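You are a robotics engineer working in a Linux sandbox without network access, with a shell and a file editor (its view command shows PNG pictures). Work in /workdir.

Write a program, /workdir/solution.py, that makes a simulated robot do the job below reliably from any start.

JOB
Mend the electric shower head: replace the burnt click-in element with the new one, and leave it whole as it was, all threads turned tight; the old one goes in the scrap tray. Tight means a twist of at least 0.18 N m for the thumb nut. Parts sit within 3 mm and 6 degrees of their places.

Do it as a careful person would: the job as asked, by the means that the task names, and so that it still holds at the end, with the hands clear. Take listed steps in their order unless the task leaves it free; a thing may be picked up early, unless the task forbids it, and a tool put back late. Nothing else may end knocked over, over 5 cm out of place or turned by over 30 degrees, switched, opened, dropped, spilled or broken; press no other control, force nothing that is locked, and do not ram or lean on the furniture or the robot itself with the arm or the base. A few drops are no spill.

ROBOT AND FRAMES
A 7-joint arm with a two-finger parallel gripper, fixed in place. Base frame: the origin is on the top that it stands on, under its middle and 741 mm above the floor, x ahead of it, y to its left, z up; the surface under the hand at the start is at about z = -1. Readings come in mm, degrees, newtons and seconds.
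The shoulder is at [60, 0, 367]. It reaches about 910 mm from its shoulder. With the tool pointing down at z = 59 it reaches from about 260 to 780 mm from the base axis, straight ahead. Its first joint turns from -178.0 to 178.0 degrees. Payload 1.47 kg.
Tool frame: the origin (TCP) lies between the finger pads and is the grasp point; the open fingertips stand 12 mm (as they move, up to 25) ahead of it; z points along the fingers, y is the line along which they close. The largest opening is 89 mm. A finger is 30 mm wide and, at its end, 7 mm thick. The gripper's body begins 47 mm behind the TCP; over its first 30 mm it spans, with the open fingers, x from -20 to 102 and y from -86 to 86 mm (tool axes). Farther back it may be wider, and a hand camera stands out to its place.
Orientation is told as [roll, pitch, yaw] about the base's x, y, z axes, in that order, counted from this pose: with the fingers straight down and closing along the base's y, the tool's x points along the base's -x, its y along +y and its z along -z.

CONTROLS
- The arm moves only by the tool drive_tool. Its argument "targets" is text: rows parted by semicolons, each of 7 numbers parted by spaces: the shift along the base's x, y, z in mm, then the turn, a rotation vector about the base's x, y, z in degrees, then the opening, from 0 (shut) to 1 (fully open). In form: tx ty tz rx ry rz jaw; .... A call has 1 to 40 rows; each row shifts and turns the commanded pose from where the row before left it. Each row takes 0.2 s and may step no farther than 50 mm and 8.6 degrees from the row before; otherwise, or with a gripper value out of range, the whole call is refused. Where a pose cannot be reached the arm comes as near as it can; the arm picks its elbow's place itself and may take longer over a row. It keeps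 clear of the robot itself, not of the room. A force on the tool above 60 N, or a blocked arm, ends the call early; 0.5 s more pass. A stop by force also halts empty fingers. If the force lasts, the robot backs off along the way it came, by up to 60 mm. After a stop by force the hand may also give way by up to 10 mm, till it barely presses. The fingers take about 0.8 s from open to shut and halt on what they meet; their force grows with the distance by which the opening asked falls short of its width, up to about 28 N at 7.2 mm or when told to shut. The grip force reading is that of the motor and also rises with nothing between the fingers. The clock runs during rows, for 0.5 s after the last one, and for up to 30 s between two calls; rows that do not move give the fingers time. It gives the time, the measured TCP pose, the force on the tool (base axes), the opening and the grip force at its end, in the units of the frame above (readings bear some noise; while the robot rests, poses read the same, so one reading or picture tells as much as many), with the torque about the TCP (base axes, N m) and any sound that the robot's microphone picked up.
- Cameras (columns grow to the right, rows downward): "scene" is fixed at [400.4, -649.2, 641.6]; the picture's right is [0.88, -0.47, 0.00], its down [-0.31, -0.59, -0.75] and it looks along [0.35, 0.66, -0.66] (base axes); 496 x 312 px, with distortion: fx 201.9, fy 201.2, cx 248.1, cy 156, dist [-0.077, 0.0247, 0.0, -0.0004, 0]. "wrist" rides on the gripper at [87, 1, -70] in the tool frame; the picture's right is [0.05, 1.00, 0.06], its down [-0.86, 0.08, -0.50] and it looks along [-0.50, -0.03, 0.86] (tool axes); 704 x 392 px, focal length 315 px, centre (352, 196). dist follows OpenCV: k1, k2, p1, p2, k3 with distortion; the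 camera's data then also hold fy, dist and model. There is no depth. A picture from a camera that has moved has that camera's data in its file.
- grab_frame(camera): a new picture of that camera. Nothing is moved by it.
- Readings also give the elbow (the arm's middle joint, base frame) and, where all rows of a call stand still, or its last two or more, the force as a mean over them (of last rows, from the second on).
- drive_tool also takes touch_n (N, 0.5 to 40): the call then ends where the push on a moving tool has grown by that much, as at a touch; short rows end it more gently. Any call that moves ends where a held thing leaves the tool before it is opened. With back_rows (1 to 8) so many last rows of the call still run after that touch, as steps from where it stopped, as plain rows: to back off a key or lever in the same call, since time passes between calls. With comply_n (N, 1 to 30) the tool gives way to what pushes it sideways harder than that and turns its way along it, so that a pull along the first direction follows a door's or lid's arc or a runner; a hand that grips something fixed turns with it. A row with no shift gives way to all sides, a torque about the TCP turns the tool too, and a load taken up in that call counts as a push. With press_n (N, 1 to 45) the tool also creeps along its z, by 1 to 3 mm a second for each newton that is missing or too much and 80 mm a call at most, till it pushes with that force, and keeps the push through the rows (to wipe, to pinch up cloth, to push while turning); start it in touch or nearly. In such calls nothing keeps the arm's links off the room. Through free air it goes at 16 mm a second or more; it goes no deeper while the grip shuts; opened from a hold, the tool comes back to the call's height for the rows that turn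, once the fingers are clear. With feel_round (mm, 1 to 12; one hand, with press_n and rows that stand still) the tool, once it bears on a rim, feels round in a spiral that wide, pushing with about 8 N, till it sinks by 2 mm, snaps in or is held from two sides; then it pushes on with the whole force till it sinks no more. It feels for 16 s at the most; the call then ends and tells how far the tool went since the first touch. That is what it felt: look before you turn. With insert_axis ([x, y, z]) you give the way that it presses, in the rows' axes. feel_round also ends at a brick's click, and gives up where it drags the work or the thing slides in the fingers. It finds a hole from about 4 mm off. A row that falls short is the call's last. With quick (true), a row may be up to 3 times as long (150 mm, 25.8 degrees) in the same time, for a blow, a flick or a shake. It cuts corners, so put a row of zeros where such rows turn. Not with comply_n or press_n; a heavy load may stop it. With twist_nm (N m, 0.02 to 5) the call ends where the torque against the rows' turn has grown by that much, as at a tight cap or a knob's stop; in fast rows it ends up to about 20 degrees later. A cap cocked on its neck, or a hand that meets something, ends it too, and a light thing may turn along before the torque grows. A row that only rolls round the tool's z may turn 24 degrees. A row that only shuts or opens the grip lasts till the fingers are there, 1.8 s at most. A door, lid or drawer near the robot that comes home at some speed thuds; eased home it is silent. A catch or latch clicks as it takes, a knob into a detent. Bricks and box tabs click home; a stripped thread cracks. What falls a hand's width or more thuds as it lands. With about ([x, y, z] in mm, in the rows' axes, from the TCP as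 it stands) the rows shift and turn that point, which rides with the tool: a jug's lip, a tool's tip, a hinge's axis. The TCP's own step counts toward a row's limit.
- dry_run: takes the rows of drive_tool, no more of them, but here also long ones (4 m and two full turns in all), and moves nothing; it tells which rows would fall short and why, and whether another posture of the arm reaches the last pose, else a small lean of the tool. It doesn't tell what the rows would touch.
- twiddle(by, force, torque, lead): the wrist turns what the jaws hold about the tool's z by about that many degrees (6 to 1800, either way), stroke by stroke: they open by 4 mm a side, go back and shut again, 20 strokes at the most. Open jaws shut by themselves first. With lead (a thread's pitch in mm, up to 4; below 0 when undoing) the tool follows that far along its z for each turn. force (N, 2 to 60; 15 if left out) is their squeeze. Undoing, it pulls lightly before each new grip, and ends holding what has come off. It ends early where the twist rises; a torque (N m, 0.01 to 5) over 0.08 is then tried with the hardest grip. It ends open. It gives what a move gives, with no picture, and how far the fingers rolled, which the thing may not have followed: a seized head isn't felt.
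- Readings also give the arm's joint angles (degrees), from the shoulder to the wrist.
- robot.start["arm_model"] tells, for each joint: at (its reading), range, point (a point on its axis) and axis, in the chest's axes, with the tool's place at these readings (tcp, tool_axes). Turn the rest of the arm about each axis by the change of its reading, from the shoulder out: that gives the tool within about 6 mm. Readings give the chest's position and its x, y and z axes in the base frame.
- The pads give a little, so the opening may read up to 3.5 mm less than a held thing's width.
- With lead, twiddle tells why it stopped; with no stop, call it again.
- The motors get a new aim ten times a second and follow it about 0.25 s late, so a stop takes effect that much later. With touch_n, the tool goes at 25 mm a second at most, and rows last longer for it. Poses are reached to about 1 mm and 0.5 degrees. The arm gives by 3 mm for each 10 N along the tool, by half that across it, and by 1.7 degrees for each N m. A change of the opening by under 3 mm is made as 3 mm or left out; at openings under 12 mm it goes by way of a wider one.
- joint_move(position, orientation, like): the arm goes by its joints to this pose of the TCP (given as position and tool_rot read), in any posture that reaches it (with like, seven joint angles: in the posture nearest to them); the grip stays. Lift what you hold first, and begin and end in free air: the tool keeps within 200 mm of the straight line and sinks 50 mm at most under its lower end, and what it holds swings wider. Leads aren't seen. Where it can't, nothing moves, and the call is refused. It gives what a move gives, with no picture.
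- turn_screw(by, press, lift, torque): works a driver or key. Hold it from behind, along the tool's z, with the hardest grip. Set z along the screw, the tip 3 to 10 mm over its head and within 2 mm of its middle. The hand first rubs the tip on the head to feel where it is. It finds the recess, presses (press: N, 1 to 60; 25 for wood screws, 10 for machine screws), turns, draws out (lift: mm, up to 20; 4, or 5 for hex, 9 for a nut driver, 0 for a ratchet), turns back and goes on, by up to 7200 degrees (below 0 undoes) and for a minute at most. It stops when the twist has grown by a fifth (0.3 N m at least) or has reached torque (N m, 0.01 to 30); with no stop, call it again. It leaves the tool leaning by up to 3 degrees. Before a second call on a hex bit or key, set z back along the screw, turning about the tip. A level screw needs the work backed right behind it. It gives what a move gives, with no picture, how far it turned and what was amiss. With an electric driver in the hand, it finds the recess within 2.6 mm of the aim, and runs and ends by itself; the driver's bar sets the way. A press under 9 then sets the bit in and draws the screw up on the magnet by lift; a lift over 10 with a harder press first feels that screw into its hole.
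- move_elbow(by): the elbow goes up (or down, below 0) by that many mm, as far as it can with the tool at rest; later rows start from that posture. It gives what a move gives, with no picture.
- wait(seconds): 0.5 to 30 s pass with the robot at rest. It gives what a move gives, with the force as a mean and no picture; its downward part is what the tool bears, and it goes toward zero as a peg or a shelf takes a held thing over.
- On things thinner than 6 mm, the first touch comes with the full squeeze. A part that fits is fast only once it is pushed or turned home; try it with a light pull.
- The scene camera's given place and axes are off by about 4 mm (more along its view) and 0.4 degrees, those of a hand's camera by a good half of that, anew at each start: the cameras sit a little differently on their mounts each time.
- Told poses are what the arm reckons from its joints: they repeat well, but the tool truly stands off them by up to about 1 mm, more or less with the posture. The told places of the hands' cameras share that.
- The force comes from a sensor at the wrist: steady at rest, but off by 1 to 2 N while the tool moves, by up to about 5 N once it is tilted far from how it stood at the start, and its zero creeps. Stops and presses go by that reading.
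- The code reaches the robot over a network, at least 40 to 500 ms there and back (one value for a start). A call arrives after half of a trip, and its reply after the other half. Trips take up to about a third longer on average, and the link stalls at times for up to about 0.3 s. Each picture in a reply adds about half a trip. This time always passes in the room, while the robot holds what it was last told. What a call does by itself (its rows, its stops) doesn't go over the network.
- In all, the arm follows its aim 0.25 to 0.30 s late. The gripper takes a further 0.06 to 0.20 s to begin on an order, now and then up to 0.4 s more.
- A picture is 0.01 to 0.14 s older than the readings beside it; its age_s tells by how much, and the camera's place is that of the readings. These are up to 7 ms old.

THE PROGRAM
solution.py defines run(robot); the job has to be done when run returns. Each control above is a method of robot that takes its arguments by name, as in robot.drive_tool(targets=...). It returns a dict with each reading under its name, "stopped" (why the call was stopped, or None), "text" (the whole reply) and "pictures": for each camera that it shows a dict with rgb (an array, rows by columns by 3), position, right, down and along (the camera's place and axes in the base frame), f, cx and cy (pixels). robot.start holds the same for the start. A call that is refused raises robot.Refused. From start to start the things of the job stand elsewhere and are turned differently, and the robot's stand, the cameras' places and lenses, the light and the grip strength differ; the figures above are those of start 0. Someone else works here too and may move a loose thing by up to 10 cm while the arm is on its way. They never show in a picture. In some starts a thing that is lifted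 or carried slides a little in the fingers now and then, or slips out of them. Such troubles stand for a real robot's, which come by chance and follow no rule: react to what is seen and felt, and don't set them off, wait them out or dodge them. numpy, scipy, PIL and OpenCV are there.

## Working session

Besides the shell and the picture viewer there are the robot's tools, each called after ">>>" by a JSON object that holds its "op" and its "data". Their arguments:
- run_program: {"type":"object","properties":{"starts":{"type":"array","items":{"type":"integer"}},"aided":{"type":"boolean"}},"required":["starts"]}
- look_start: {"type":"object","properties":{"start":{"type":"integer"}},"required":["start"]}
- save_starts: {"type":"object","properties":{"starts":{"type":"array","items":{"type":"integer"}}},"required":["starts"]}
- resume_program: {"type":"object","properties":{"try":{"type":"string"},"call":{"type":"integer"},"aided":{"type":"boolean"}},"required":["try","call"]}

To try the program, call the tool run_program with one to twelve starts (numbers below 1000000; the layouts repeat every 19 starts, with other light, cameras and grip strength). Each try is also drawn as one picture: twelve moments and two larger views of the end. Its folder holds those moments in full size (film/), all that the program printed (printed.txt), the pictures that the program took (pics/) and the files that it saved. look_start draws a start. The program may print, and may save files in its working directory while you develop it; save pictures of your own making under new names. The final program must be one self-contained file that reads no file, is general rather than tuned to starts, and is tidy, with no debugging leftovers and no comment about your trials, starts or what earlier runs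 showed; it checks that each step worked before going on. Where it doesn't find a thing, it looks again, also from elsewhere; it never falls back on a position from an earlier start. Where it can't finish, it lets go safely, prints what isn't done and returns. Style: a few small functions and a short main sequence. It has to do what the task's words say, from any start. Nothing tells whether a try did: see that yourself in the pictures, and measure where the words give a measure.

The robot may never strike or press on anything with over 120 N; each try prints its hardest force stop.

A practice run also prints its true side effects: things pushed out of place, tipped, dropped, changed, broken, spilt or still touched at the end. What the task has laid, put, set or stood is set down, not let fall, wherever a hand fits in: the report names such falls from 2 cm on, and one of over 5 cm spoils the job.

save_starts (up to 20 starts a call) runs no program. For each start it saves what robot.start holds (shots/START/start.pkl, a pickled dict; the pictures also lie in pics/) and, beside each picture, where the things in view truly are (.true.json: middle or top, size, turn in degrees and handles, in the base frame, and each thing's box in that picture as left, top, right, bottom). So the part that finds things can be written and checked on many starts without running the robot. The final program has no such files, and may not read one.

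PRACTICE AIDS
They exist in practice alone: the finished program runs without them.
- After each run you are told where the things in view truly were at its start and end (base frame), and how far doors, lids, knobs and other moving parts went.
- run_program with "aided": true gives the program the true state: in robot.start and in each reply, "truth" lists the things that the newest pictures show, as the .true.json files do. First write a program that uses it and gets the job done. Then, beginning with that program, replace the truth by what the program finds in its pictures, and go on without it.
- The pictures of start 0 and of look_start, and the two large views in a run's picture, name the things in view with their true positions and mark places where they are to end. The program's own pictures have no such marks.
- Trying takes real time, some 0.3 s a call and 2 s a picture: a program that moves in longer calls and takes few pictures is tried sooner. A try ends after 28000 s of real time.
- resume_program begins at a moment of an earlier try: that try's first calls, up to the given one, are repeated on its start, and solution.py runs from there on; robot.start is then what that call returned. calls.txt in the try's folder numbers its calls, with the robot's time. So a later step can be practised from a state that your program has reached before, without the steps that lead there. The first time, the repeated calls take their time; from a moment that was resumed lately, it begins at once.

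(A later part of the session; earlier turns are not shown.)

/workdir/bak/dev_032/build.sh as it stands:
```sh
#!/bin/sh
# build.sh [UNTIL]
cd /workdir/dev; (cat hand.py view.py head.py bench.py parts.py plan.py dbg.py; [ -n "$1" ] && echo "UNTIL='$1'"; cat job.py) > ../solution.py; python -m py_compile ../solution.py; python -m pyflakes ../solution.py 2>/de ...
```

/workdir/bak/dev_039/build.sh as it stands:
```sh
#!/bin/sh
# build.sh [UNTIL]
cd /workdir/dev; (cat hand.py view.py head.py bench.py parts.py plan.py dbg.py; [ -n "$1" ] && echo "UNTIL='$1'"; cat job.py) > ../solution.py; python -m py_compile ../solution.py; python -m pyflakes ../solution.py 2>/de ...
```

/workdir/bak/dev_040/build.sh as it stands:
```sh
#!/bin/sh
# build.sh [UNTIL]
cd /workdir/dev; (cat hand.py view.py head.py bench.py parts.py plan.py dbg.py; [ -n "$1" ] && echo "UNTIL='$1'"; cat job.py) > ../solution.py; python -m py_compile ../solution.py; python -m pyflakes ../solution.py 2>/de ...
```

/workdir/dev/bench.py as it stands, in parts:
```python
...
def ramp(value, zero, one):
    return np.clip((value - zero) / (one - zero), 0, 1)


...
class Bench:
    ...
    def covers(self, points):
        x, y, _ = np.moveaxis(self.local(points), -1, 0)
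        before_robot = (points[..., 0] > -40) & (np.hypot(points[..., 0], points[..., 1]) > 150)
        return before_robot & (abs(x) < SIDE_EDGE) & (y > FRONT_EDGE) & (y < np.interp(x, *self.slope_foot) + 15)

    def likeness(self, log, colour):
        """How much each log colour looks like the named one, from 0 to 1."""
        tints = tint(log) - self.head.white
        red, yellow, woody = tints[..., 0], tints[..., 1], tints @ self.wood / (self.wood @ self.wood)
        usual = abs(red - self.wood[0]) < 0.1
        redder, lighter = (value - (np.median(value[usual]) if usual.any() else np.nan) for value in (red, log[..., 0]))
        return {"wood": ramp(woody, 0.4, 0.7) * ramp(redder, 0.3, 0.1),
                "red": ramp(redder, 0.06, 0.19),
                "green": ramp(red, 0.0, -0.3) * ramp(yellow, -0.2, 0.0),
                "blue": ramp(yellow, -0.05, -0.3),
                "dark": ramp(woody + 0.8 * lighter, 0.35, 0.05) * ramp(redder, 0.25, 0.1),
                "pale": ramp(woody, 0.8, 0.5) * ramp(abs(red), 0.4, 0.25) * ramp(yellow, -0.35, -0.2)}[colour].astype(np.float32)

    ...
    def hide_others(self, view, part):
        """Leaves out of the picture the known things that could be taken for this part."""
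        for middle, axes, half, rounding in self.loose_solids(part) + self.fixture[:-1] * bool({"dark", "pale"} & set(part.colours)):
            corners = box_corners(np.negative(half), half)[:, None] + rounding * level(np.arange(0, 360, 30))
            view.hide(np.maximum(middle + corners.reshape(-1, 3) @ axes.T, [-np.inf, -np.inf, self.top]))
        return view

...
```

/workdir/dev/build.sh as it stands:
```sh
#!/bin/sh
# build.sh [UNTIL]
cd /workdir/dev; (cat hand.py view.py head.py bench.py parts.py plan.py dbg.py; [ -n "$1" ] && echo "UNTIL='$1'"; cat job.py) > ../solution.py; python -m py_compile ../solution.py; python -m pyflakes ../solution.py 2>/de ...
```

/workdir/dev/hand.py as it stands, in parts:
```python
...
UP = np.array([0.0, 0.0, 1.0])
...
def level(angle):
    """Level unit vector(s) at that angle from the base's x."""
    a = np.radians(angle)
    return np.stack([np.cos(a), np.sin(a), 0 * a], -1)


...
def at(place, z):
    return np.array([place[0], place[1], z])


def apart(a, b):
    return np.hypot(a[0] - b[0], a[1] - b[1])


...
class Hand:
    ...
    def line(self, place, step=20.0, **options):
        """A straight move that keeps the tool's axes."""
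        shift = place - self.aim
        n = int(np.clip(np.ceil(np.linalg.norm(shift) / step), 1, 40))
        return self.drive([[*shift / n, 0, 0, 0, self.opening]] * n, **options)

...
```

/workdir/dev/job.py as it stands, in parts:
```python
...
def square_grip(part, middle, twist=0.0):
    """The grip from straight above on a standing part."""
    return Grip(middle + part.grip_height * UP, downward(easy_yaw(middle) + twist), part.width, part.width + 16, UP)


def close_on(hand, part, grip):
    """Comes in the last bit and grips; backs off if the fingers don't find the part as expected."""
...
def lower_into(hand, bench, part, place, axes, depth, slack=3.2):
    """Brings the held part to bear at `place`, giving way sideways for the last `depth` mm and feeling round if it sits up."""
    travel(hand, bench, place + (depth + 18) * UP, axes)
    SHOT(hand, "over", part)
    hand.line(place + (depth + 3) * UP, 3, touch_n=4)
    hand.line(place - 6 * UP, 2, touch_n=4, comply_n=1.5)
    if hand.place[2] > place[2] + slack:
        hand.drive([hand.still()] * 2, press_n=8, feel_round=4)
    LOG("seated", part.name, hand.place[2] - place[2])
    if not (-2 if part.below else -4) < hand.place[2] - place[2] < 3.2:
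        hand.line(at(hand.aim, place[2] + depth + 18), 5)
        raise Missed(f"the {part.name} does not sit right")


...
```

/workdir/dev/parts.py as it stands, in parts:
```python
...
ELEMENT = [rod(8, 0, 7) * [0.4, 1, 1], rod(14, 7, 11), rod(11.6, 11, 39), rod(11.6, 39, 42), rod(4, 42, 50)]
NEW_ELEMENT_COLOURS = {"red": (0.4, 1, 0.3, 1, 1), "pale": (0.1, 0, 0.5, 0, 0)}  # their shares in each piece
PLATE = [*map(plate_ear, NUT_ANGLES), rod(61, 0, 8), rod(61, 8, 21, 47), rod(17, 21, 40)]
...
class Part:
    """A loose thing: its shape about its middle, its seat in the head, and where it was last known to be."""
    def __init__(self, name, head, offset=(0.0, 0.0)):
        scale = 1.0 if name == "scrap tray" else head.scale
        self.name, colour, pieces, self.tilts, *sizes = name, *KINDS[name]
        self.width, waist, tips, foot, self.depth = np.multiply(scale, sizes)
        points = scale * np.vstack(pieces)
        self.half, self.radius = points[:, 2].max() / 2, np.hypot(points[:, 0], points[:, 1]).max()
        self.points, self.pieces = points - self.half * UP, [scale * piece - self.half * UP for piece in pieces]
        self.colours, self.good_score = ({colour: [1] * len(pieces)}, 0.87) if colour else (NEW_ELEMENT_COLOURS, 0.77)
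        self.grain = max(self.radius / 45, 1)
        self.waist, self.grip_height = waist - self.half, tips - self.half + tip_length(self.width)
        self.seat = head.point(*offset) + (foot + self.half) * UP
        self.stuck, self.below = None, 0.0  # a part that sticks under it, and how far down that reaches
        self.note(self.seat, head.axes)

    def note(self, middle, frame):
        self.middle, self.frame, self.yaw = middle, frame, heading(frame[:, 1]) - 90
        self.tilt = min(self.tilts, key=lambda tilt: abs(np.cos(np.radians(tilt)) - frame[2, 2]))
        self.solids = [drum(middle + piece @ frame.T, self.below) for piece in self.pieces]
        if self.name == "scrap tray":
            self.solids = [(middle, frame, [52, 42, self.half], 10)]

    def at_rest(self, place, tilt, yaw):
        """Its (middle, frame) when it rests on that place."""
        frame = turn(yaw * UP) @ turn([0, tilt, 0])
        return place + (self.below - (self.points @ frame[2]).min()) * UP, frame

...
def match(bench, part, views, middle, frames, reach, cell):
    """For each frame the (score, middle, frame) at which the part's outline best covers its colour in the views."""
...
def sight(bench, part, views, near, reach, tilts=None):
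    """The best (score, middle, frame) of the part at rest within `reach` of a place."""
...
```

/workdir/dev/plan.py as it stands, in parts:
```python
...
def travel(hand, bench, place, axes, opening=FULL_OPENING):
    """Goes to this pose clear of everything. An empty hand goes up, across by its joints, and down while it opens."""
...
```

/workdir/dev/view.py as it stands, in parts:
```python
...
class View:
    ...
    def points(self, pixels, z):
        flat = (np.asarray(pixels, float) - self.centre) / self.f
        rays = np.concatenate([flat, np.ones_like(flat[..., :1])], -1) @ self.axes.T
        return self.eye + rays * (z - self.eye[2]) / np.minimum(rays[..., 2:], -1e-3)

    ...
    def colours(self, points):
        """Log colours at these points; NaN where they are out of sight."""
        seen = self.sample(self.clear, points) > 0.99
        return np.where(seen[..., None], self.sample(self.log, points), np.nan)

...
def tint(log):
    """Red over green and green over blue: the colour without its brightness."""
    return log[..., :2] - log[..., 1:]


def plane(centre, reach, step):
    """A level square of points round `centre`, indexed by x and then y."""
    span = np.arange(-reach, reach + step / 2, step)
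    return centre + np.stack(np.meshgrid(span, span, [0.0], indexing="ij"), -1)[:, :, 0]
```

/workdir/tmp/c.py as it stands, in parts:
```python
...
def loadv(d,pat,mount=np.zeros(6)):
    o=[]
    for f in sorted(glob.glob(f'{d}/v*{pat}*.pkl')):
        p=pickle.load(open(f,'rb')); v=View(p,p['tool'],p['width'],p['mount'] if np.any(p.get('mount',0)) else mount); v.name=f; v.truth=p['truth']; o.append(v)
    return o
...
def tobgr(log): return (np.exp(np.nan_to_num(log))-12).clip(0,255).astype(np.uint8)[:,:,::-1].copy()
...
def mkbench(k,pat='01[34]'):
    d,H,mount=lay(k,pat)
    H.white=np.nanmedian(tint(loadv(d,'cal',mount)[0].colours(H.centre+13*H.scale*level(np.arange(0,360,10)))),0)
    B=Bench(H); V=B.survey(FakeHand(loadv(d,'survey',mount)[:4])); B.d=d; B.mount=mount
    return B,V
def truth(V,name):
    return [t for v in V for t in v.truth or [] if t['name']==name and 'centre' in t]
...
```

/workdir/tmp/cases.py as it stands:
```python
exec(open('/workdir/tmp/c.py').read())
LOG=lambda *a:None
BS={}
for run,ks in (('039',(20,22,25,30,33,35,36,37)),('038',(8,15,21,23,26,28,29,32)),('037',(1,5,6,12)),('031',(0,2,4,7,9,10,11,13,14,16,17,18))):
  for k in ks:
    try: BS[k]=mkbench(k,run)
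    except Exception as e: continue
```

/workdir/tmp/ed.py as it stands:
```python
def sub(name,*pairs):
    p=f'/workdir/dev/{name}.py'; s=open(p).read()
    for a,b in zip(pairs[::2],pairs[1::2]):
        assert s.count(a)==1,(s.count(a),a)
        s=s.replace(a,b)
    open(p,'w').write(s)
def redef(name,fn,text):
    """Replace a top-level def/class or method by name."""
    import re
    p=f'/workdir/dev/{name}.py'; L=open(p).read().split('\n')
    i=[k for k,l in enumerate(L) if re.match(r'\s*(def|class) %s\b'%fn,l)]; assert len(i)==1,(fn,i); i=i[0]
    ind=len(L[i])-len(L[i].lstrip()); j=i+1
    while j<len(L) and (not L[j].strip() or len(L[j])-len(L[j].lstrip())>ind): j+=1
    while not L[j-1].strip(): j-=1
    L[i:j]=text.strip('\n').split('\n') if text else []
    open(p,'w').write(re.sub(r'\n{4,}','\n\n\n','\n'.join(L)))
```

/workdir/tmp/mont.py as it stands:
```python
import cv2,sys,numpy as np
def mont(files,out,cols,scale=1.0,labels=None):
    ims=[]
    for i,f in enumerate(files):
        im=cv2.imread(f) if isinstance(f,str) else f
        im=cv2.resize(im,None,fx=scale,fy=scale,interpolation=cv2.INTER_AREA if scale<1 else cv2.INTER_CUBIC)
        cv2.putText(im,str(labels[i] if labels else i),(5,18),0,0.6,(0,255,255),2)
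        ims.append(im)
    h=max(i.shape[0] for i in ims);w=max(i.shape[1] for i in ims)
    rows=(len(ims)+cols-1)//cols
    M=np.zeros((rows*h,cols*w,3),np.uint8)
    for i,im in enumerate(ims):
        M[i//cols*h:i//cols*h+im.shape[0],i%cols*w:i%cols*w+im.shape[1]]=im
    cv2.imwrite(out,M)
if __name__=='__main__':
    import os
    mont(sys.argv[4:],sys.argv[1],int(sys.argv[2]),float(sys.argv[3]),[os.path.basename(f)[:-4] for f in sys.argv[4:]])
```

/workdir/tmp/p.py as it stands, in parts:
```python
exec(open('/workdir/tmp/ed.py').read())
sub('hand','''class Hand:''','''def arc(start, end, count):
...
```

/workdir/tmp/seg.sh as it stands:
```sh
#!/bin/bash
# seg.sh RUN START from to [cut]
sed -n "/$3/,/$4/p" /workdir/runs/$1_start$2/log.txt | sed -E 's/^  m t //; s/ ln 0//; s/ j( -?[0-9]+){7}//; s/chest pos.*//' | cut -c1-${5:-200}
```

```bash
cd /workdir && for k in 37 107 103 105; do echo == $k; grep -E "^SEEN.*(tray|new el)" runs/040_start$k/log.txt | sed -E 's/\[[^]]*\]//; s/  */ /g; s/way -?[0-9]+ from last/fl/; s/yaw.*tilt/t/' | awk '{k=$3" "$5; if(k!=p && $5>0.55) printf "%s %s %s t%s fl%s | ",$2,$3,$5,$7,$9; p=k}' | cut -c1-1100; echo; done; tmp/seg.sh 040 32 "STEP back thumb" "Trying" 150 | grep -v JUMP | head -16
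```

```text
== 37
14 scrap 0.84 t0 fl0.0 | 26 scrap 0.85 t0 fl0.6 | 29 scrap 0.82 t0 fl0.7 | 34 scrap 0.84 t0 fl0.4 | 39 new 0.79 t94 fl2.5 | 41 new 0.83 t94 fl0.0 | 44 new 0.71 t94 fl0.0 | 47 new 0.70 t94 fl0.9 | 53 new 0.71 t94 fl0.5 | 70 new 0.77 t94 fl0.0 | 74 new 0.82 t94 fl42.2 | 75 new 0.87 t94 fl0.0 | 78 new 0.80 t94 fl0.7 | 79 new 0.86 t94 fl1.0 | 82 new 0.70 t0 fl0.9 | 89 new 0.69 t0 fl0.9 | 92 new 0.70 t0 fl0.8 | 108 scrap 0.74 t0 fl1.2 | 121 scrap 0.75 t0 fl1.6 | 124 scrap 0.74 t0 fl1.1 | 131 scrap 0.75 t0 fl1.0 | 152 new 0.65 t0 fl1.8 | 158 new 0.61 t0 fl1.8 | 162 new 0.64 t0 fl1.9 | 165 new 0.65 t0 fl2.1 | 173 new 0.75 t0 fl1.0 | 

== 107
14 scrap 0.94 t0 fl0.0 | 16 new 0.72 t94 fl5.4 | 19 new 0.71 t94 fl5.5 | 22 new 0.72 t94 fl5.5 | 25 new 0.71 t94 fl5.9 | 28 new 0.70 t94 fl5.6 | 31 new 0.71 t94 fl5.6 | 45 new 0.72 t94 fl0.0 | 48 new 0.71 t94 fl0.2 | 73 new 0.66 t94 fl0.0 | 76 new 0.68 t94 fl0.4 | 79 new 0.67 t94 fl0.8 | 85 new 0.68 t94 fl0.9 | 92 new 0.70 t94 fl0.8 | 95 new 0.68 t94 fl0.5 | 102 new 0.70 t94 fl0.0 | 105 new 0.65 t94 fl41.6 | 114 new 0.66 t94 fl41.6 | 127 new 0.69 t94 fl0.0 | 130 new 0.67 t94 fl0.5 | 133 new 0.68 t94 fl0.7 | 136 new 0.69 t94 fl0.9 | 139 new 0.68 t94 fl1.1 | 145 new 0.69 t94 fl0.3 | 152 new 0.73 t94 fl0.0 | 155 new 0.63 t0 fl0.8 | 159 new 0.64 t0 fl1.1 | 165 new 0.63 t0 fl1.4 | 169 new 0.65 t0 fl2.3 | 196 scrap 0.88 t0 fl0.0 | 199 scrap 0.84 t0 fl0.0 | 223 new 0.62 t0 fl0.8 | 226 new 0.63 t0 fl0.6 | 235 new 0.61 t0 fl1.1 | 239 new 0.64 t0 fl1.3 | 245 new 0.66 t0 fl0.0 | 

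== 103
14 scrap 0.99 t0 fl1.0 | 16 new 0.82 t94 fl0.5 | 18 new 0.76 t94 fl0.0 | 20 new 0.86 t94 fl1.2 | 21 new 0.91 t94 fl1.0 | 23 new 0.98 t0 fl0.7 | 33 scrap 0.86 t0 fl1.0 | 36 scrap 0.85 t0 fl0.7 | 41 scrap 0.86 t0 fl1.1 | 47 scrap 0.85 t0 fl0.9 | 53 scrap 0.91 t0 fl2.0 | 56 new 0.85 t94 fl65.0 | 57 new 0.89 t94 fl1.4 | 59 new 0.97 t0 fl0.8 | 60 new 0.95 t0 fl0.0 | 63 new 0.92 t0 fl26.6 | 64 new 0.94 t0 fl1.0 | 

== 105
14 scrap 0.97 t0 fl2.0 | 16 new 0.83 t94 fl5.9 | 17 new 0.84 t94 fl0.0 | 18 new 0.83 t94 fl1.4 | 23 new 0.98 t0 fl0.0 | 32 scrap 0.88 t0 fl2.8 | 35 scrap 0.82 t0 fl2.2 | 41 scrap 0.87 t0 fl2.7 | 44 scrap 0.82 t0 fl2.0 | 47 scrap 0.86 t0 fl1.7 | 58 new 0.97 t0 fl0.8 | 59 new 0.94 t0 fl1.4 | 

STEP back thumb nut 676.5
680.0 n 2  p 208.9 353.7 72.1 d 0.9 0.0 -0.3 tw 1 ln 10 F 0.5 0.0 -0.4 Tz 0.01 w 88.8  
SEEN 54 thumb nut 1.00 [216.1  395.24   6.91] tilt 0 way 0 from last 0.7 err [-0.9  -0.76 -0.09] yaw 17.0 tilt 0
grip cost thumb nut 0.54
683.1 n 1  p 216.0 395.4 73.2 d -0.1 0.2 0.2 tw -30 F 0.4 -0.3 -0.2 Tz 0.0 w 43.9  
SEEN 55 thumb nut 1.00 [216.1  395.24   6.91] tilt 0 way 0 from last 0.0 err [-0.9  -0.76 -0.09] yaw 17.0 tilt 0
686.0 n 10 touch=4 p 216.4 394.8 27.9 d 0.3 -0.4 -0.1 tw -30 F 0.4 -0.4 -0.2 Tz 0.0 w 43.9  
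687.2 n 1  p 216.3 394.6 27.9 d 0.2 -0.6 -0.1 tw -30 F 0.2 -0.7 0.2 Tz 0.0 w 25.5  
688.9 n 5  p 215.5 394.7 73.3 d -0.6 -0.5 0.3 tw -30 F 0.5 -0.2 -0.5 Tz 0.0 w 25.5  
693.4 n 19  p 421.2 399.5 157.6 d 0.6 -0.1 0.1 tw 120 F 0.1 -0.3 -0.3 Tz 0.0 w 25.5  
SHOT 56 over thumb nut true-thought [-0.12  0.41  2.39] yaw 148.0 tilt 0
695.5 n 6 touch=4 p 420.9 399.3 142.4 d 0.2 -0.3 -0.1 tw 120 F 0.0 -0.5 -0.3 Tz 0.0 w 25.5  
697.5 n 7 touch=4,compl=1.5 p 421.6 399.4 130.8 d 0.9 -0.2 0.0 tw 120 F 0.4 0.1 0.2 Tz -0.02 w 25.5 TOUCH 7: 
seated thumb nut -4.74
699.4 n 6  p 421.7 399.4 158.2 d 1.0 -0.2 0.7 tw 120 F 0.2 -0.3 -0.4 Tz -0.01 w 25.5  
Trying again: the thumb nut does not sit right
```

```bash
cd /workdir && cat > tmp/t39.py <<'E'
exec(open('/workdir/tmp/c.py').read())
LOG=lambda *a:None
ims=[];lab=[]
for tag in sys.argv[1:]:
    r,k,n=tag.split('_'); B,V=mkbench(int(k),r); v=loadv(B.d,'%03d_'%int(n))[0]
    nm='scrap tray' if 'scrap' in v.name else 'new element'
    t=[t for t in v.truth if nm in t['name'] and 'centre' in t][0]; tc=np.array(t['centre'],float)
    R=80 if 'scrap' in nm else 40
    g=plane(tc,R,R/80); col=v.colours(g); print(tag,'wood',B.wood,'white',B.head.white)
    tn=tint(col); tn=tn-np.nanmedian(tn,(0,1))
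    ims.append(np.vstack([tobgr(col),(np.nan_to_num(np.dstack([B.likeness(col,'pale')]*2+[B.likeness(col,'red')]))*255).astype(np.uint8)]+[(np.nan_to_num(np.dstack([tn[...,i]]*3))*400+128).clip(0,255).astype(np.uint8) for i in (0,1)])); lab.append(tag)
mont(ims,'/workdir/tmp/m1.png',10,1.0,lab)
E
python tmp/t39.py 040_37_46 040_37_81 040_37_82 040_37_151 040_37_108 040_107_15 040_107_72 040_107_154 040_107_155
```

```text
040_37_46 wood [0.47 0.35] white [0.1  0.12]
040_37_81 wood [0.47 0.35] white [0.1  0.12]
040_37_82 wood [0.47 0.35] white [0.1  0.12]
040_37_151 wood [0.47 0.35] white [0.1  0.12]
040_37_108 wood [0.47 0.35] white [0.1  0.12]
040_107_15 wood [0.47 0.29] white [0.02 0.11]
040_107_72 wood [0.47 0.29] white [0.02 0.11]
040_107_154 wood [0.47 0.29] white [0.02 0.11]
040_107_155 wood [0.47 0.29] white [0.02 0.11]
```

View /workdir/tmp/m1.png

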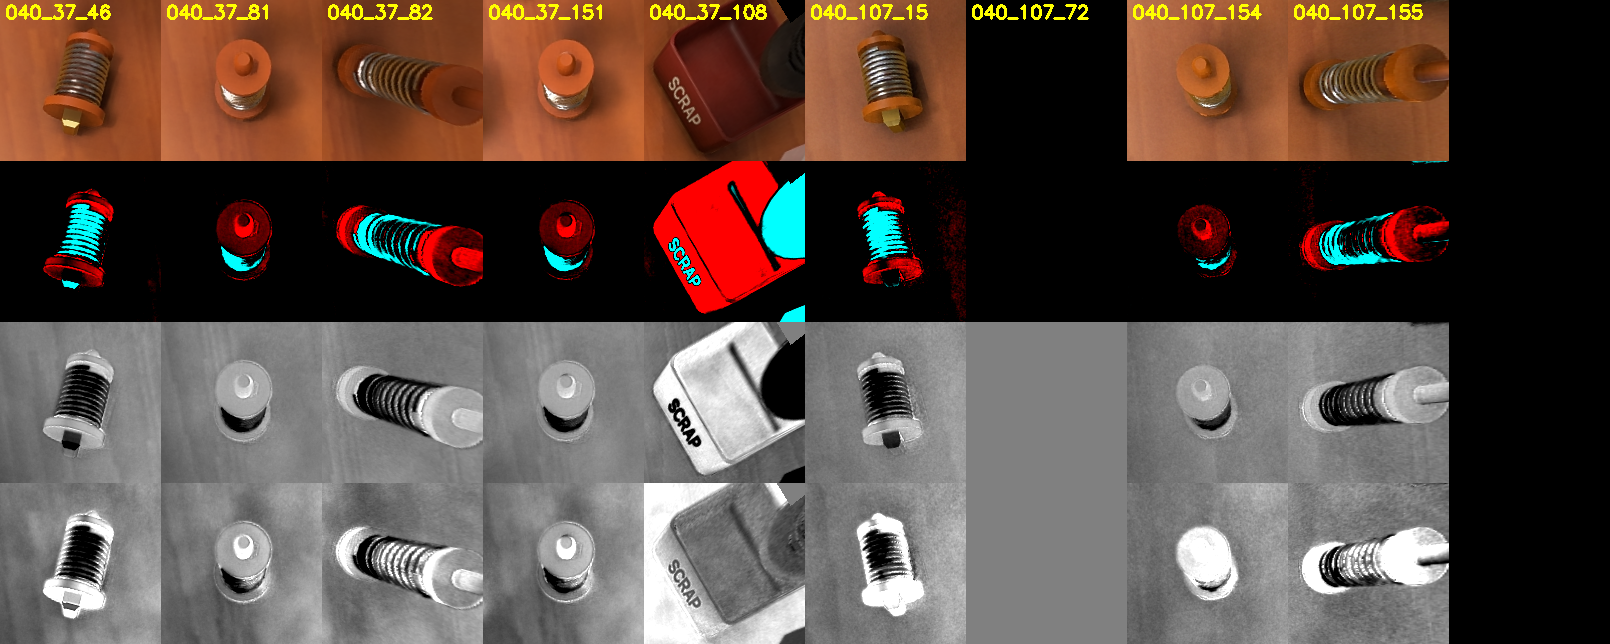

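```bash
cd /workdir && cat > tmp/t40.py <<'E'
exec(open('/workdir/tmp/c.py').read())
import re
LOG=lambda *a:None
seen={}
for d in sorted(glob.glob('/workdir/runs/0[34][0-9]_start*'))[::-1]:
    k,r=int(re.search(r'start(\d+)',d).group(1)),d[14:17]
    if k in seen: continue
    try: B,V=mkbench(k,r)
    except Exception: continue
    P=Part('new element',B.head); s=B.head.scale
    for v in loadv(d,'look_new'):
        t=[t for t in v.truth if 'new el' in t['name'] and 'centre' in t]
        if not t or t[0]['tilt']>3: continue
        c=at(t[0]['centre'],B.top+42*s)
        if apart(c,v.points(v.centre,c[2]))>30: continue
        cap=np.nanmedian(tint(v.colours(c+8*level(np.arange(0,360,10)))),0)-B.head.white
        w=tint(v.colours(plane(c,45,1.)))-B.head.white; ring=np.hypot(*np.mgrid[-45:46,-45:46])>30
        wm=np.nanmedian(w[ring],0); seen[k]=(B.wood,wm,cap,np.nanpercentile(w[ring]-wm,98,axis=0)); break
for k,(a,b,c,e) in sorted(seen.items(),key=lambda kv:kv[1][2][0]-kv[1][1][0]): print(k,'wood',a,'local',b,'cap',c,'diff',c-b,'p98',e)
E
python tmp/t40.py; cat tmp/t27.py
```

```text
107 wood [0.47 0.29] local [0.47 0.27] cap [0.56 0.6 ] diff [0.1  0.33] p98 [0.05 0.13]
37 wood [0.47 0.35] local [0.5  0.38] cap [0.6  0.46] diff [0.1  0.09] p98 [0.04 0.14]
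30 wood [0.36 0.37] local [0.36 0.37] cap [0.54 0.49] diff [0.19 0.12] p98 [0.05 0.15]
1 wood [0.41 0.6 ] local [0.43 0.66] cap [0.63 0.66] diff [0.2 0. ] p98 [0.05 0.2 ]
18 wood [0.38 0.39] local [0.4  0.45] cap [0.62 0.74] diff [0.22 0.28] p98 [0.03 0.1 ]
105 wood [0.4  0.17] local [0.42 0.19] cap [0.64 0.53] diff [0.23 0.33] p98 [0.06 0.08]
28 wood [0.41 0.95] local [0.4  0.92] cap [0.66 0.48] diff [ 0.25 -0.45] p98 [0.04 0.53]
14 wood [0.25 0.33] local [0.27 0.37] cap [0.54 0.6 ] diff [0.27 0.23] p98 [0.03 0.08]
26 wood [0.44 0.23] local [0.46 0.26] cap [0.75 0.44] diff [0.28 0.18] p98 [0.13 0.11]
103 wood [0.36 0.92] local [0.34 0.91] cap [0.63 0.55] diff [ 0.29 -0.36] p98 [0.04 0.23]
3 wood [0.33 0.12] local [0.32 0.12] cap [0.63 0.36] diff [0.3  0.23] p98 [0.03 0.04]
100 wood [0.27 0.56] local [0.29 0.66] cap [0.59 0.56] diff [ 0.3 -0.1] p98 [0.04 0.15]
106 wood [0.43 1.19] local [0.43 1.25] cap [0.74 0.74] diff [ 0.31 -0.51] p98 [0.04 0.52]
25 wood [0.34 0.65] local [0.33 0.68] cap [0.64 0.69] diff [0.31 0.  ] p98 [0.05 0.16]
5 wood [0.34 0.24] local [0.35 0.29] cap [0.68 0.29] diff [0.33 0.  ] p98 [0.04 0.16]
2 wood [0.32 0.1 ] local [0.33 0.13] cap [0.66 0.4 ] diff [0.33 0.27] p98 [0.06 0.07]
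11 wood [0.23 0.78] local [0.24 0.73] cap [0.57 0.29] diff [ 0.33 -0.44] p98 [0.48 0.24]
12 wood [0.38 0.54] local [0.39 0.54] cap [0.72 0.46] diff [ 0.33 -0.08] p98 [0.05 0.16]
7 wood [0.31 0.75] local [0.31 0.82] cap [0.65 0.53] diff [ 0.34 -0.29] p98 [0.03 0.2 ]
15 wood [0.33 0.19] local [0.35 0.22] cap [0.69 0.35] diff [0.34 0.14] p98 [0.03 0.04]
101 wood [0.36 0.88] local [0.36 0.93] cap [0.71 0.43] diff [ 0.35 -0.5 ] p98 [0.08 0.36]
35 wood [0.39 0.73] local [0.41 0.85] cap [0.76 0.51] diff [ 0.35 -0.34] p98 [0.05 0.25]
21 wood [0.41 0.32] local [0.42 0.35] cap [0.78 0.51] diff [0.35 0.16] p98 [0.06 0.13]
9 wood [0.36 1.  ] local [0.38 1.27] cap [0.74 0.8 ] diff [ 0.36 -0.47] p98 [0.05 0.31]
4 wood [0.36 0.3 ] local [0.38 0.3 ] cap [0.75 0.43] diff [0.37 0.13] p98 [0.05 0.13]
102 wood [0.25 0.32] local [0.28 0.39] cap [0.66 0.26] diff [ 0.38 -0.13] p98 [0.03 0.07]
17 wood [0.31 1.48] local [0.34 1.78] cap [0.72 0.65] diff [ 0.39 -1.13] p98 [0.03 0.46]
6 wood [0.3  0.68] local [0.31 0.76] cap [0.69 0.65] diff [ 0.39 -0.12] p98 [0.04 0.15]
108 wood [0.21 1.09] local [0.21 1.22] cap [0.61 0.3 ] diff [ 0.4  -0.92] p98 [0.04 0.36]
13 wood [0.23 0.56] local [0.23 0.61] cap [0.64 0.35] diff [ 0.41 -0.26] p98 [0.03 0.15]
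0 wood [0.19 0.98] local [0.2  1.11] cap [0.61 0.93] diff [ 0.41 -0.18] p98 [0.04 0.26]
29 wood [0.25 1.12] local [0.26 1.31] cap [0.7  0.52] diff [ 0.43 -0.78] p98 [0.04 0.72]
36 wood [0.19 1.09] local [0.2  1.18] cap [0.65 0.48] diff [ 0.46 -0.7 ] p98 [0.02 0.55]
32 wood [0.22 0.7 ] local [0.23 0.79] cap [0.69 0.59] diff [ 0.46 -0.21] p98 [0.04 0.18]
104 wood [0.2  0.74] local [0.22 0.83] cap [0.7  0.63] diff [ 0.48 -0.2 ] p98 [0.04 0.2 ]
8 wood [0.22 1.03] local [0.21 1.08] cap [0.69 0.62] diff [ 0.48 -0.46] p98 [0.05 0.34]
23 wood [0.22 0.53] local [0.23 0.59] cap [0.72 0.82] diff [0.49 0.23] p98 [0.03 0.12]
20 wood [0.2  0.72] local [0.2  0.76] cap [0.69 0.6 ] diff [ 0.49 -0.16] p98 [0.04 0.22]
22 wood [0.14 0.67] local [0.14 0.72] cap [0.64 0.78] diff [0.49 0.06] p98 [0.37 0.11]
33 wood [0.22 1.5 ] local [0.22 1.53] cap [0.72 0.59] diff [ 0.5  -0.94] p98 [0.04 0.88]
10 wood [0.18 0.76] local [0.2  0.99] cap [0.72 0.81] diff [ 0.52 -0.18] p98 [0.02 0.19]
16 wood [0.15 0.59] local [0.16 0.68] cap [0.69 0.46] diff [ 0.53 -0.22] p98 [0.03 0.09]
exec(open('/workdir/tmp/cases.py').read())
cases=[]
for k,(B,V) in BS.items():
    if k not in (37,23,5,20,32,30,1,18,8,15): continue
    n={}
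    for v in loadv(B.d,'look_new',B.mount)[::-1]+loadv(B.d,'hover_new',B.mount)[-1:]:
        t=truth([v],'new element')
        if t and t[0]['centre'][2]<35:
            key=round(t[0]['tilt']/30),'hover' in v.name; n[key]=n.get(key,0)+1
            if n[key] in(1,2,4): cases.append((B,B.hide_others(v,Part('new element',B.head)),t[0]))
for sh,gr in eval(sys.argv[1]):
    R={0:[],32:[],94.5:[]}; low=[]
    for B,v,t in cases:
        E=Part('new element',B.head); E.colours=sh; E.grain=gr; c=np.array(t['centre'])
        tl=min(E.tilts,key=lambda a:abs(a-t['tilt']))
        F={a:sight(B,E,[v],c,14,[a]) for a in E.tilts}
        s,m,f=F[tl]; flip=match(B,E,[v],m,[turn(180*UP)@f],10,1.0)[0][0] if tl else 0
        R[tl].append((s,s-max(x[0] for a,x in F.items() if a!=tl),s-flip,apart(m,c))); low.append((round(float(s),2),v.name[23:31]))
    print(sh,gr,sorted(low)[:5])
    for a,r in R.items():
        r=np.array(r); print('  ',a,len(r),'score',np.percentile(r[:,0],[0,10,50]),'margin',np.percentile(r[:,1],[0,10,50]),'flip',np.percentile(r[:,2],[0,10,50]),'err',np.percentile(r[:,3],[50,90,100]),flush=True)
```

```bash
cd /workdir && cat > tmp/t41.py <<'E'
exec(open('/workdir/tmp/c.py').read())
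LOG=lambda *a:None
for k,r in ((37,'040'),(107,'040'),(105,'040'),(26,'038'),(21,'038'),(28,'038'),(106,'040')):
    B,V=mkbench(k,r); E=Part('new element',B.head); n={}; o=[]
    for v in loadv(B.d,'look_new')+loadv(B.d,'hover_new'):
        t=truth([v],'new element')
        if not t or t[0]['centre'][2]>35: continue
        t=t[0]; c=np.array(t['centre'])
        if apart(c,v.points(v.centre,c[2]))>60: continue
        tl=min(E.tilts,key=lambda a:abs(a-t['tilt'])); key=tl,'hover' in v.name; n[key]=n.get(key,0)+1
        if n[key]>2: continue
        B.hide_others(v,E); F={a:sight(B,E,[v],c,14,[a]) for a in E.tilts}; s,m,f=F[tl]
        o.append('%s%d %.2f/%.2f e%.1f'%('h'*key[1],tl,s,max(x[0] for a,x in F.items() if a!=tl),apart(m,c)))
    print(k,' | '.join(o))
    c=np.array(truth(V,'new element')[0]['centre'])
    print('    survey',[('%.2f'%s,round(apart(m,c))) for s,m,f in (sight(B,E,[B.hide_others(v,E)],v.points(v.centre,B.top),300) for v in V)],flush=True)
E
python tmp/t41.py > tmp/o1.txt &
sleep 3; python - <<'E'
exec(open('/workdir/tmp/ed.py').read())
sub('bench','''                "red": ramp(redder, 0.06, 0.19),
''','''                "red": ramp(redder, 0.06, 0.19),
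                "orange": ramp(redder / np.clip(0.57 - self.wood[0], 0.1, 0.19), 0.35, 1),
''')
sub('parts','{"red": (0.4, 1, 0.3','{"orange": (0.4, 1, 0.3')
E
python tmp/t41.py > tmp/o2.txt; wait; cat tmp/o1.txt; echo; cat tmp/o2.txt
```

```text
37 94 0.80/0.58 e1.5 | 94 0.80/0.57 e0.7 | 0 0.59/0.55 e1.2 | 0 0.75/0.70 e0.0 | h94 0.82/0.55 e0.8 | h94 0.77/0.51 e1.2 | h0 0.74/0.70 e0.9
    survey [('0.74', 350), ('0.02', 477), ('0.62', 2), ('0.67', 2)]
107 94 0.76/0.50 e0.5 | 94 0.69/0.46 e0.5 | 0 0.55/0.53 e0.5 | 0 0.68/0.65 e1.8 | h94 0.66/0.35 e0.5 | h94 0.69/0.46 e0.5 | h0 0.65/0.60 e0.8
    survey [('0.75', 149), ('0.74', 136), ('0.63', 2), ('0.49', 468)]
105 94 0.83/0.57 e0.8 | 94 0.84/0.55 e0.9 | 0 0.98/0.90 e0.7 | 0 0.97/0.89 e0.0 | h94 0.83/0.57 e0.5 | h0 0.95/0.94 e0.5
    survey [('0.78', 485), ('0.63', 536), ('0.83', 7), ('0.75', 3)]
26 94 0.82/0.58 e0.8 | 94 0.82/0.57 e0.5 | 0 0.95/0.92 e0.0 | 0 0.95/0.91 e0.0 | h94 0.84/0.56 e0.0 | h0 0.95/0.93 e0.0
    survey [('0.71', 515), ('0.68', 471), ('0.02', 71), ('0.79', 2)]
21 94 0.88/0.70 e1.3 | 94 0.88/0.70 e1.3 | 0 0.97/0.92 e0.8 | 0 0.97/0.92 e1.2 | h94 0.87/0.65 e1.2 | h94 0.85/0.64 e0.0 | h0 0.96/0.98 e1.8
    survey [('0.79', 300), ('0.72', 294), ('0.82', 2), ('0.84', 2)]
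28 94 0.85/0.62 e1.5 | 94 0.85/0.60 e1.3 | 0 0.96/0.99 e1.1 | 0 0.96/0.97 e1.5 | h94 0.85/0.67 e1.3 | h94 0.91/0.50 e0.9 | h0 0.96/0.95 e0.9
    survey [('0.74', 378), ('0.65', 345), ('0.90', 338), ('0.83', 2)]
106 94 0.85/0.83 e0.6 | 94 0.80/0.51 e2.4 | 0 0.98/0.89 e0.5 | 0 0.98/0.90 e0.9 | h94 0.90/0.68 e0.9 | h0 0.96/0.91 e0.8
    survey [('0.75', 420), ('0.82', 1), ('0.83', 1), ('0.78', 1)]

37 94 0.85/0.63 e0.7 | 94 0.84/0.67 e0.0 | 0 0.93/0.92 e1.3 | 0 0.92/0.84 e0.8 | h94 0.88/0.56 e0.8 | h94 0.84/0.59 e1.2 | h0 0.95/0.95 e1.2
    survey [('0.81', 317), ('0.28', 479), ('0.70', 1), ('0.79', 3)]
107 94 0.83/0.57 e0.8 | 94 0.80/0.47 e0.5 | 0 0.94/0.90 e0.7 | 0 0.85/0.75 e1.2 | h94 0.78/0.42 e0.5 | h94 0.85/0.76 e0.9 | h0 0.94/0.92 e0.5
    survey [('0.81', 218), ('0.74', 240), ('0.77', 2), ('0.12', 334)]
105 94 0.83/0.57 e0.8 | 94 0.85/0.55 e0.9 | 0 0.98/0.89 e0.7 | 0 0.97/0.89 e0.0 | h94 0.84/0.58 e0.5 | h0 0.95/0.94 e0.8
    survey [('0.77', 485), ('0.63', 536), ('0.84', 7), ('0.75', 3)]
26 94 0.82/0.59 e0.8 | 94 0.83/0.58 e0.6 | 0 0.95/0.92 e0.5 | 0 0.95/0.92 e0.0 | h94 0.85/0.58 e0.0 | h0 0.95/0.93 e0.0
    survey [('0.70', 428), ('0.66', 473), ('0.12', 74), ('0.79', 2)]
21 94 0.87/0.70 e1.3 | 94 0.87/0.70 e1.3 | 0 0.97/0.92 e0.8 | 0 0.97/0.92 e1.2 | h94 0.87/0.66 e1.8 | h94 0.85/0.65 e0.0 | h0 0.96/0.97 e1.8
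    survey [('0.77', 300), ('0.73', 293), ('0.81', 2), ('0.83', 2)]
28 94 0.86/0.63 e1.5 | 94 0.85/0.61 e1.3 | 0 0.96/0.99 e1.1 | 0 0.96/0.97 e1.5 | h94 0.85/0.67 e1.3 | h94 0.91/0.50 e0.2 | h0 0.96/0.95 e0.9
    survey [('0.75', 428), ('0.70', 421), ('0.86', 339), ('0.84', 2)]
106 94 0.85/0.85 e0.6 | 94 0.79/0.53 e2.2 | 0 0.98/0.88 e0.5 | 0 0.97/0.89 e0.9 | h94 0.89/0.69 e0.9 | h0 0.96/0.90 e0.8
    survey [('0.74', 423), ('0.82', 1), ('0.83', 1), ('0.76', 0)]
```

```bash
cd /workdir && cat > tmp/t42.py <<'E'
import glob,re,sys,numpy as np
o=[]
for f in sorted(glob.glob('runs/%s_start*/log.txt'%sys.argv[1])):
    for l in open(f):
        if l.startswith('SEEN'):
            m=re.match(r'SEEN (\d+) ([a-z ]+) ([\d.]+) ',l); e=re.search(r'err \[([^]]*)\]',l)
            d=np.hypot(*np.array(e.group(1).split(),float)[:2]) if e else 999
            if d>30 and float(m.group(3))>0.5: o.append((m.group(2),m.group(3),f[5:-8],m.group(1),round(d)))
for n in sorted({x[0] for x in o}): print(n,[x[1:] for x in sorted(o,reverse=True) if x[0]==n][:8])
E
python tmp/t42.py '0[34][90]'; cat > tmp/t43.py <<'E'
exec(open('/workdir/tmp/c.py').read())
LOG=lambda *a:None
ims=[];lab=[]
for k,r,i in ((37,'040',0),(107,'040',0),(107,'040',1),(105,'040',0),(21,'038',0),(28,'038',2),(28,'038',0),(106,'040',0)):
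    B,V=mkbench(k,r); E=Part('new element',B.head); T=Part('scrap tray',B.head); t=truth(V,'scrap tray')[0]; T.note(*T.at_rest(at(t['centre'],B.top),0,t['yaw'])); B.parts.add(T)
    v=B.hide_others(V[i],E); s,m,f=sight(B,E,[v],v.points(v.centre,B.top),300)
    g=plane(m,80,1.); col=v.colours(g)
    ims.append(np.vstack([tobgr(col),(np.nan_to_num(np.dstack([B.likeness(col,'pale')]*2+[B.likeness(col,'orange')]))*B.covers(g)[...,None]*255).astype(np.uint8)])); lab.append('%d %.2f'%(k,s))
mont(ims,'/workdir/tmp/m1.png',10,1.0,lab)
E
python tmp/t43.py
```

```text
new element [('0.65', '030_start18', '19', 999), ('0.55', '039_start22', '42', 218)]
thumb nut [('0.75', '039_start32', '69', 215), ('0.74', '039_start32', '76', 154), ('0.70', '039_start32', '73', 214)]
```

View /workdir/tmp/m1.png

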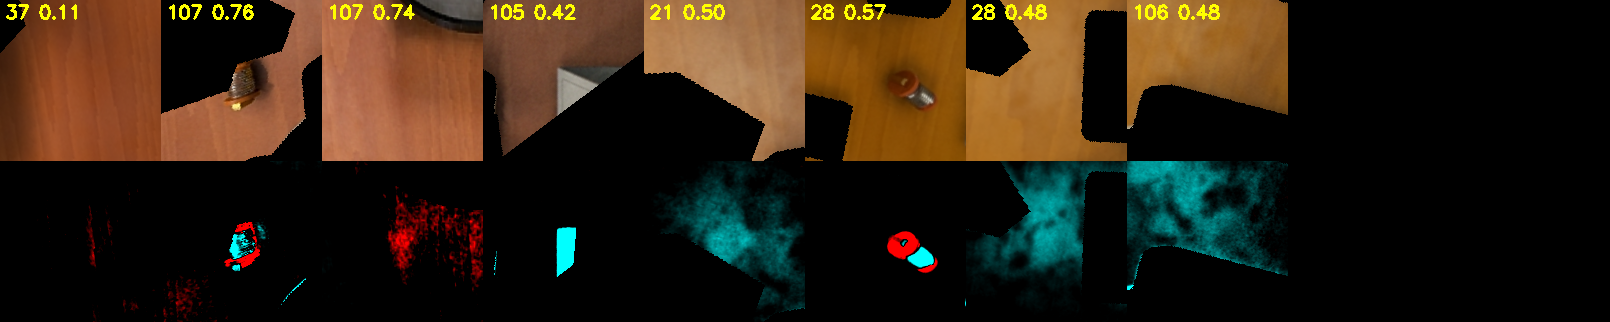

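```bash
cd /workdir && python - <<'E'
exec(open('/workdir/tmp/ed.py').read())
sub('parts','''        self.colours, self.good_score = ({colour: [1] * len(pieces)}, 0.87) if colour else (NEW_ELEMENT_COLOURS, 0.77)
        self.grain = max(self.radius / 45, 1)
''','''        self.colours = {colour: [1] * len(pieces)} if colour else NEW_ELEMENT_COLOURS
        self.grain, self.good_score = max(self.radius / 45, 1), 0.73 if name in ("new element", "scrap tray") else 0.87
''')
sub('job','hand.line(place - 6 * UP, 2, touch_n=4, comply_n=1.5)','hand.line(place - 8 * UP, 2, touch_n=4, comply_n=1.5)','(-2 if part.below else -4)','(-2 if part.below else -6.5)')
E
for f in runs/0{38,39,40}_start*/log.txt; do awk -v f=${f:5:12} '/^STEP/{s=$2" "$3} /^  m t/{pp=p; p=$0} /slipped/{split(pp,a," p "); split(a[2],b," "); split(a[1],c," "); printf "%s %s t%s n%s %s at %s %s %s",f,s,c[3],c[5],c[6],b[1],b[2],b[3]; w=1} w&&/^SEEN/&&$0~/err/{sub(/\[[^]]*\]/,""); sub(/err.*tilt/,"true"); print " ->",$0; w=0}' $f; done | cut -c1-190
```

```text
038_start26/ out thumb t284.0 n26  at 406.4 318.3 50.9 -> SEEN 25 thumb nut 0.96  tilt 57 way 126 from last 19.3 true 57
038_start32/ out thumb t198.6 n22  at 619.3 154.6 66.9 -> SEEN 27 thumb nut 0.98  tilt 90 way 83 from last 46.5 true 90
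038_start8/l click 674.4 t692.1 n21  at 444.6 -60.9 138.2 -> SEEN 50 new element 0.92  tilt 0 way 0 from last 1.8 true 0
039_start22/ stand 74.5 t93.0 n13  at 62.7 -528.6 48.7 -> SEEN 21 new element 0.67  tilt 94 way -105 from last 93.6 true 95
039_start32/ stand 72.0 t131.0 n16  at 512.4 105.5 61.8 -> SEEN 25 new element 0.82  tilt 94 way 112 from last 6.5 true 95
039_start32/ back thumb t820.3 n11 twist=0.12,press=3 at 579.1 438.7 130.5 -> SEEN 69 thumb nut 0.75  tilt 90 way 125 from last 129.2 true 0
039_start33/ back thumb t1211.2 n11 twist=0.12,press=3 at 545.5 188.0 137.5 -> SEEN 86 thumb nut 0.98  tilt 180 way -161 from last 39.0 true 180
039_start35/ out spray t462.6 n26  at 409.4 -207.0 88.6 -> SEEN 28 spray plate 0.96  tilt 0 way 0 from last 4.2 true 0
039_start35/ back thumb t1148.1 n19  at 556.5 -295.7 74.9 -> SEEN 77 thumb nut 0.96  tilt 57 way -122 from last 3.1 true 0
039_start35/ back thumb t1201.9 n5  at 568.9 -251.5 75.0 -> SEEN 85 thumb nut 0.96  tilt 90 way -117 from last 86.4 true 90
040_start101 out spray t471.8 n16 touch=1.5 at 302.8 -251.6 62.8 -> SEEN 28 spray plate 0.99  tilt 0 way 0 from last 4.0 true 0
040_start101 back chamber t788.5 n18  at 347.3 -76.1 187.7 -> SEEN 50 chamber 0.98  tilt 0 way 0 from last 23.6 true 0
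040_start103 click 742.4 t804.4 n21  at 504.7 -155.3 173.1 -> SEEN 63 new element 0.92  tilt 0 way 0 from last 26.6 true 0
040_start107 stand 261.5 t666.9 n5  at 533.1 -24.3 63.0 -> SEEN 105 new element 0.65  tilt 94 way 152 from last 41.6 true 95
040_start107 out thumb t1360.8 n16  at 222.4 341.4 81.0 -> SEEN 177 thumb nut 0.42  tilt 57 way -156 from last 119.8 true 90
040_start33/ back thumb t1120.4 n21  at 431.9 -53.8 122.3 -> SEEN 72 thumb nut 1.00  tilt 0 way 0 from last 30.4 true 0
040_start37/ out chamber t926.5 n32  at 480.8 131.5 229.2 -> SEEN 108 scrap tray 0.74  tilt 0 way 0 from last 1.2 true 0
040_start37/ back chamber t1424.8 n31  at 602.7 -95.5 108.5 -> SEEN 184 chamber 1.00  tilt 90 way 93 from last 37.2 true 90
```

```bash
cd /workdir && f() { grep -m$3 -B5 -A$4 "slipped" runs/$1_start$2/log.txt | tail -$((6+$4)) | sed -E 's/^  m t //; s/ ln 0//; s/ j( -?[0-9]+){7}//; s/ d .* tw/ tw/' | cut -c1-260; echo; }; f 040 37 1 9; f 040 103 1 0; f 038 8 1 3; f 040 101 2 0
```

```text
920.4 n 1  p 471.7 140.8 103.9 tw 0 F 0.9 0.0 -1.4 Tz 0.01 w 55.3  
924.3 n 16 touch=30 p 471.9 140.9 167.9 tw 0 F 0.8 -0.1 -1.2 Tz 0.01 w 55.3  
drop cost chamber 3.63
926.5 n 32  p 480.8 131.5 229.2 tw -1 F 0.9 -0.2 -0.4 Tz 0.01 w 0.0 stopped in row 5: the held thing left the tool; the commanded pose is now the measured one thud
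927.8 n 1  p 480.9 131.4 229.2 tw -1 F 1.0 -0.2 -0.5 Tz 0.01 w 16.0  
Trying again: the part slipped out of the fingers
929.0 n 0 JUMP=0.8/2 p 472.7 141.1 164.5 tw -0 F 0.7 0.0 -0.8 Tz 0.02 w 16.0  
930.3 n 1  p 471.1 141.4 124.7 tw -0 F 1.1 0.0 -0.5 Tz 0.02 w 72.4  
932.2 n 6 touch=4 p 471.8 141.0 95.9 tw -0 F 0.9 -0.1 -0.6 Tz 0.02 w 72.4  
933.9 n 1  p 471.7 141.0 96.1 tw -0 F 1.2 -0.2 -0.5 Tz 0.02 w 55.7  
934.8 n 1  p 471.4 141.1 99.0 tw -0 F 0.9 -0.1 -1.1 Tz 0.01 w 55.7  
935.6 n 1  p 471.4 141.0 103.6 tw -0 F 0.6 0.0 -1.4 Tz 0.0 w 55.7  
939.5 n 16 touch=30 p 471.8 141.2 168.7 tw -0 F 1.0 0.1 -1.4 Tz 0.01 w 55.7  
drop cost chamber 3.63
947.1 n 32  p 613.0 -159.2 80.3 tw -35 F 0.9 0.1 -1.0 Tz 0.02 w 55.7  

799.2 n 9 touch=4 p 529.7 -219.5 36.7 tw 0 F -1.3 0.3 0.1 Tz 0.02 w 43.7  
800.5 n 1  p 529.7 -219.4 37.0 tw 0 F -1.5 0.4 0.5 Tz 0.01 w 25.5  
802.3 n 5  p 530.2 -220.1 82.2 tw 0 F -1.3 -0.1 0.1 Tz 0.01 w 25.5  
804.4 n 21  p 504.7 -155.3 173.1 tw -38 F -1.0 0.1 0.4 Tz 0.02 w 0.0 stopped in row 7: the held thing left the tool; the commanded pose is now the measured one thud
805.5 n 1  p 505.2 -155.3 173.2 tw -38 F -1.0 -0.3 0.5 Tz 0.01 w 16.0  
Trying again: the part slipped out of the fingers

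684.0 n 9 touch=4 p 551.2 -206.6 37.5 tw 0 F -0.2 -0.2 0.7 Tz -0.01 w 43.5  
685.9 n 1  p 551.3 -206.6 37.7 tw 0 F 0.0 -0.3 0.9 Tz -0.01 w 25.3  
687.6 n 5  p 551.2 -207.0 82.6 tw 0 F -0.1 -0.3 0.1 Tz -0.01 w 25.3  
692.1 n 21  p 444.6 -60.9 138.2 tw -105 F -0.1 -0.3 0.5 Tz -0.02 w 0.0 stopped in row 19: the held thing left the tool; the commanded pose is now the measured one thud
693.4 n 1  p 444.3 -60.8 138.3 tw -105 F -0.2 -0.2 0.6 Tz -0.02 w 16.0  
Trying again: the part slipped out of the fingers
694.6 n 2  p 444.5 -61.3 180.7 tw -105 F -0.1 -0.2 0.4 Tz -0.01 w 16.0  
697.6 n 0 JUMP=0.5/7 p 445.3 -61.8 180.2 tw 0 F -0.3 -0.4 0.4 Tz -0.02 w 16.0  
698.7 n 2  p 444.8 -61.6 100.9 tw -0 F -0.3 -0.2 0.5 Tz 0.0 w 42.0  

782.0 n 9 touch=4 p 306.1 -69.1 63.9 tw -45 F 0.5 -0.1 -0.4 Tz 0.0 w 74.7  
784.3 n 1  p 306.0 -69.2 64.2 tw -45 F 0.4 -0.1 -0.5 Tz 0.0 w 55.2  
786.3 n 5  p 305.9 -69.1 109.5 tw -45 F 0.4 -0.2 -0.8 Tz 0.0 w 55.2  
788.5 n 18  p 347.3 -76.1 187.7 tw -35 F 0.4 0.0 -0.3 Tz -0.01 w 6.3 stopped in row 6: the held thing left the tool; the commanded pose is now the measured one thud
790.1 n 1  p 347.4 -75.8 187.6 tw -35 F 0.3 0.0 -0.4 Tz -0.01 w 21.9  
Trying again: the part slipped out of the fingers
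```

```bash
cd /workdir && python - <<'E'
exec(open('/workdir/tmp/ed.py').read())
redef('job','grip_in_seat','''
def grip_in_seat(hand, bench, part, twist=0.0, above=0.0):
    """Grips the part where it sits in the head, higher up if the fingers meet it early; returns the place of that grip."""
    grip = square_grip(part, part.seat + above * UP, twist)
    travel(hand, bench, grip.place + 28 * UP, grip.axes, grip.opening)
    raised = (hand.place[2] + 2.5 - grip.place[2]) * UP if hand.line(grip.place, 5, touch_n=4) else 0
    part.note(part.seat + raised, bench.head.axes)
    close_on(hand, part, grip._replace(place=grip.place + raised))
    return grip.place + raised
''')
E
dev/build.sh
```

```text
1393 ../solution.py
```

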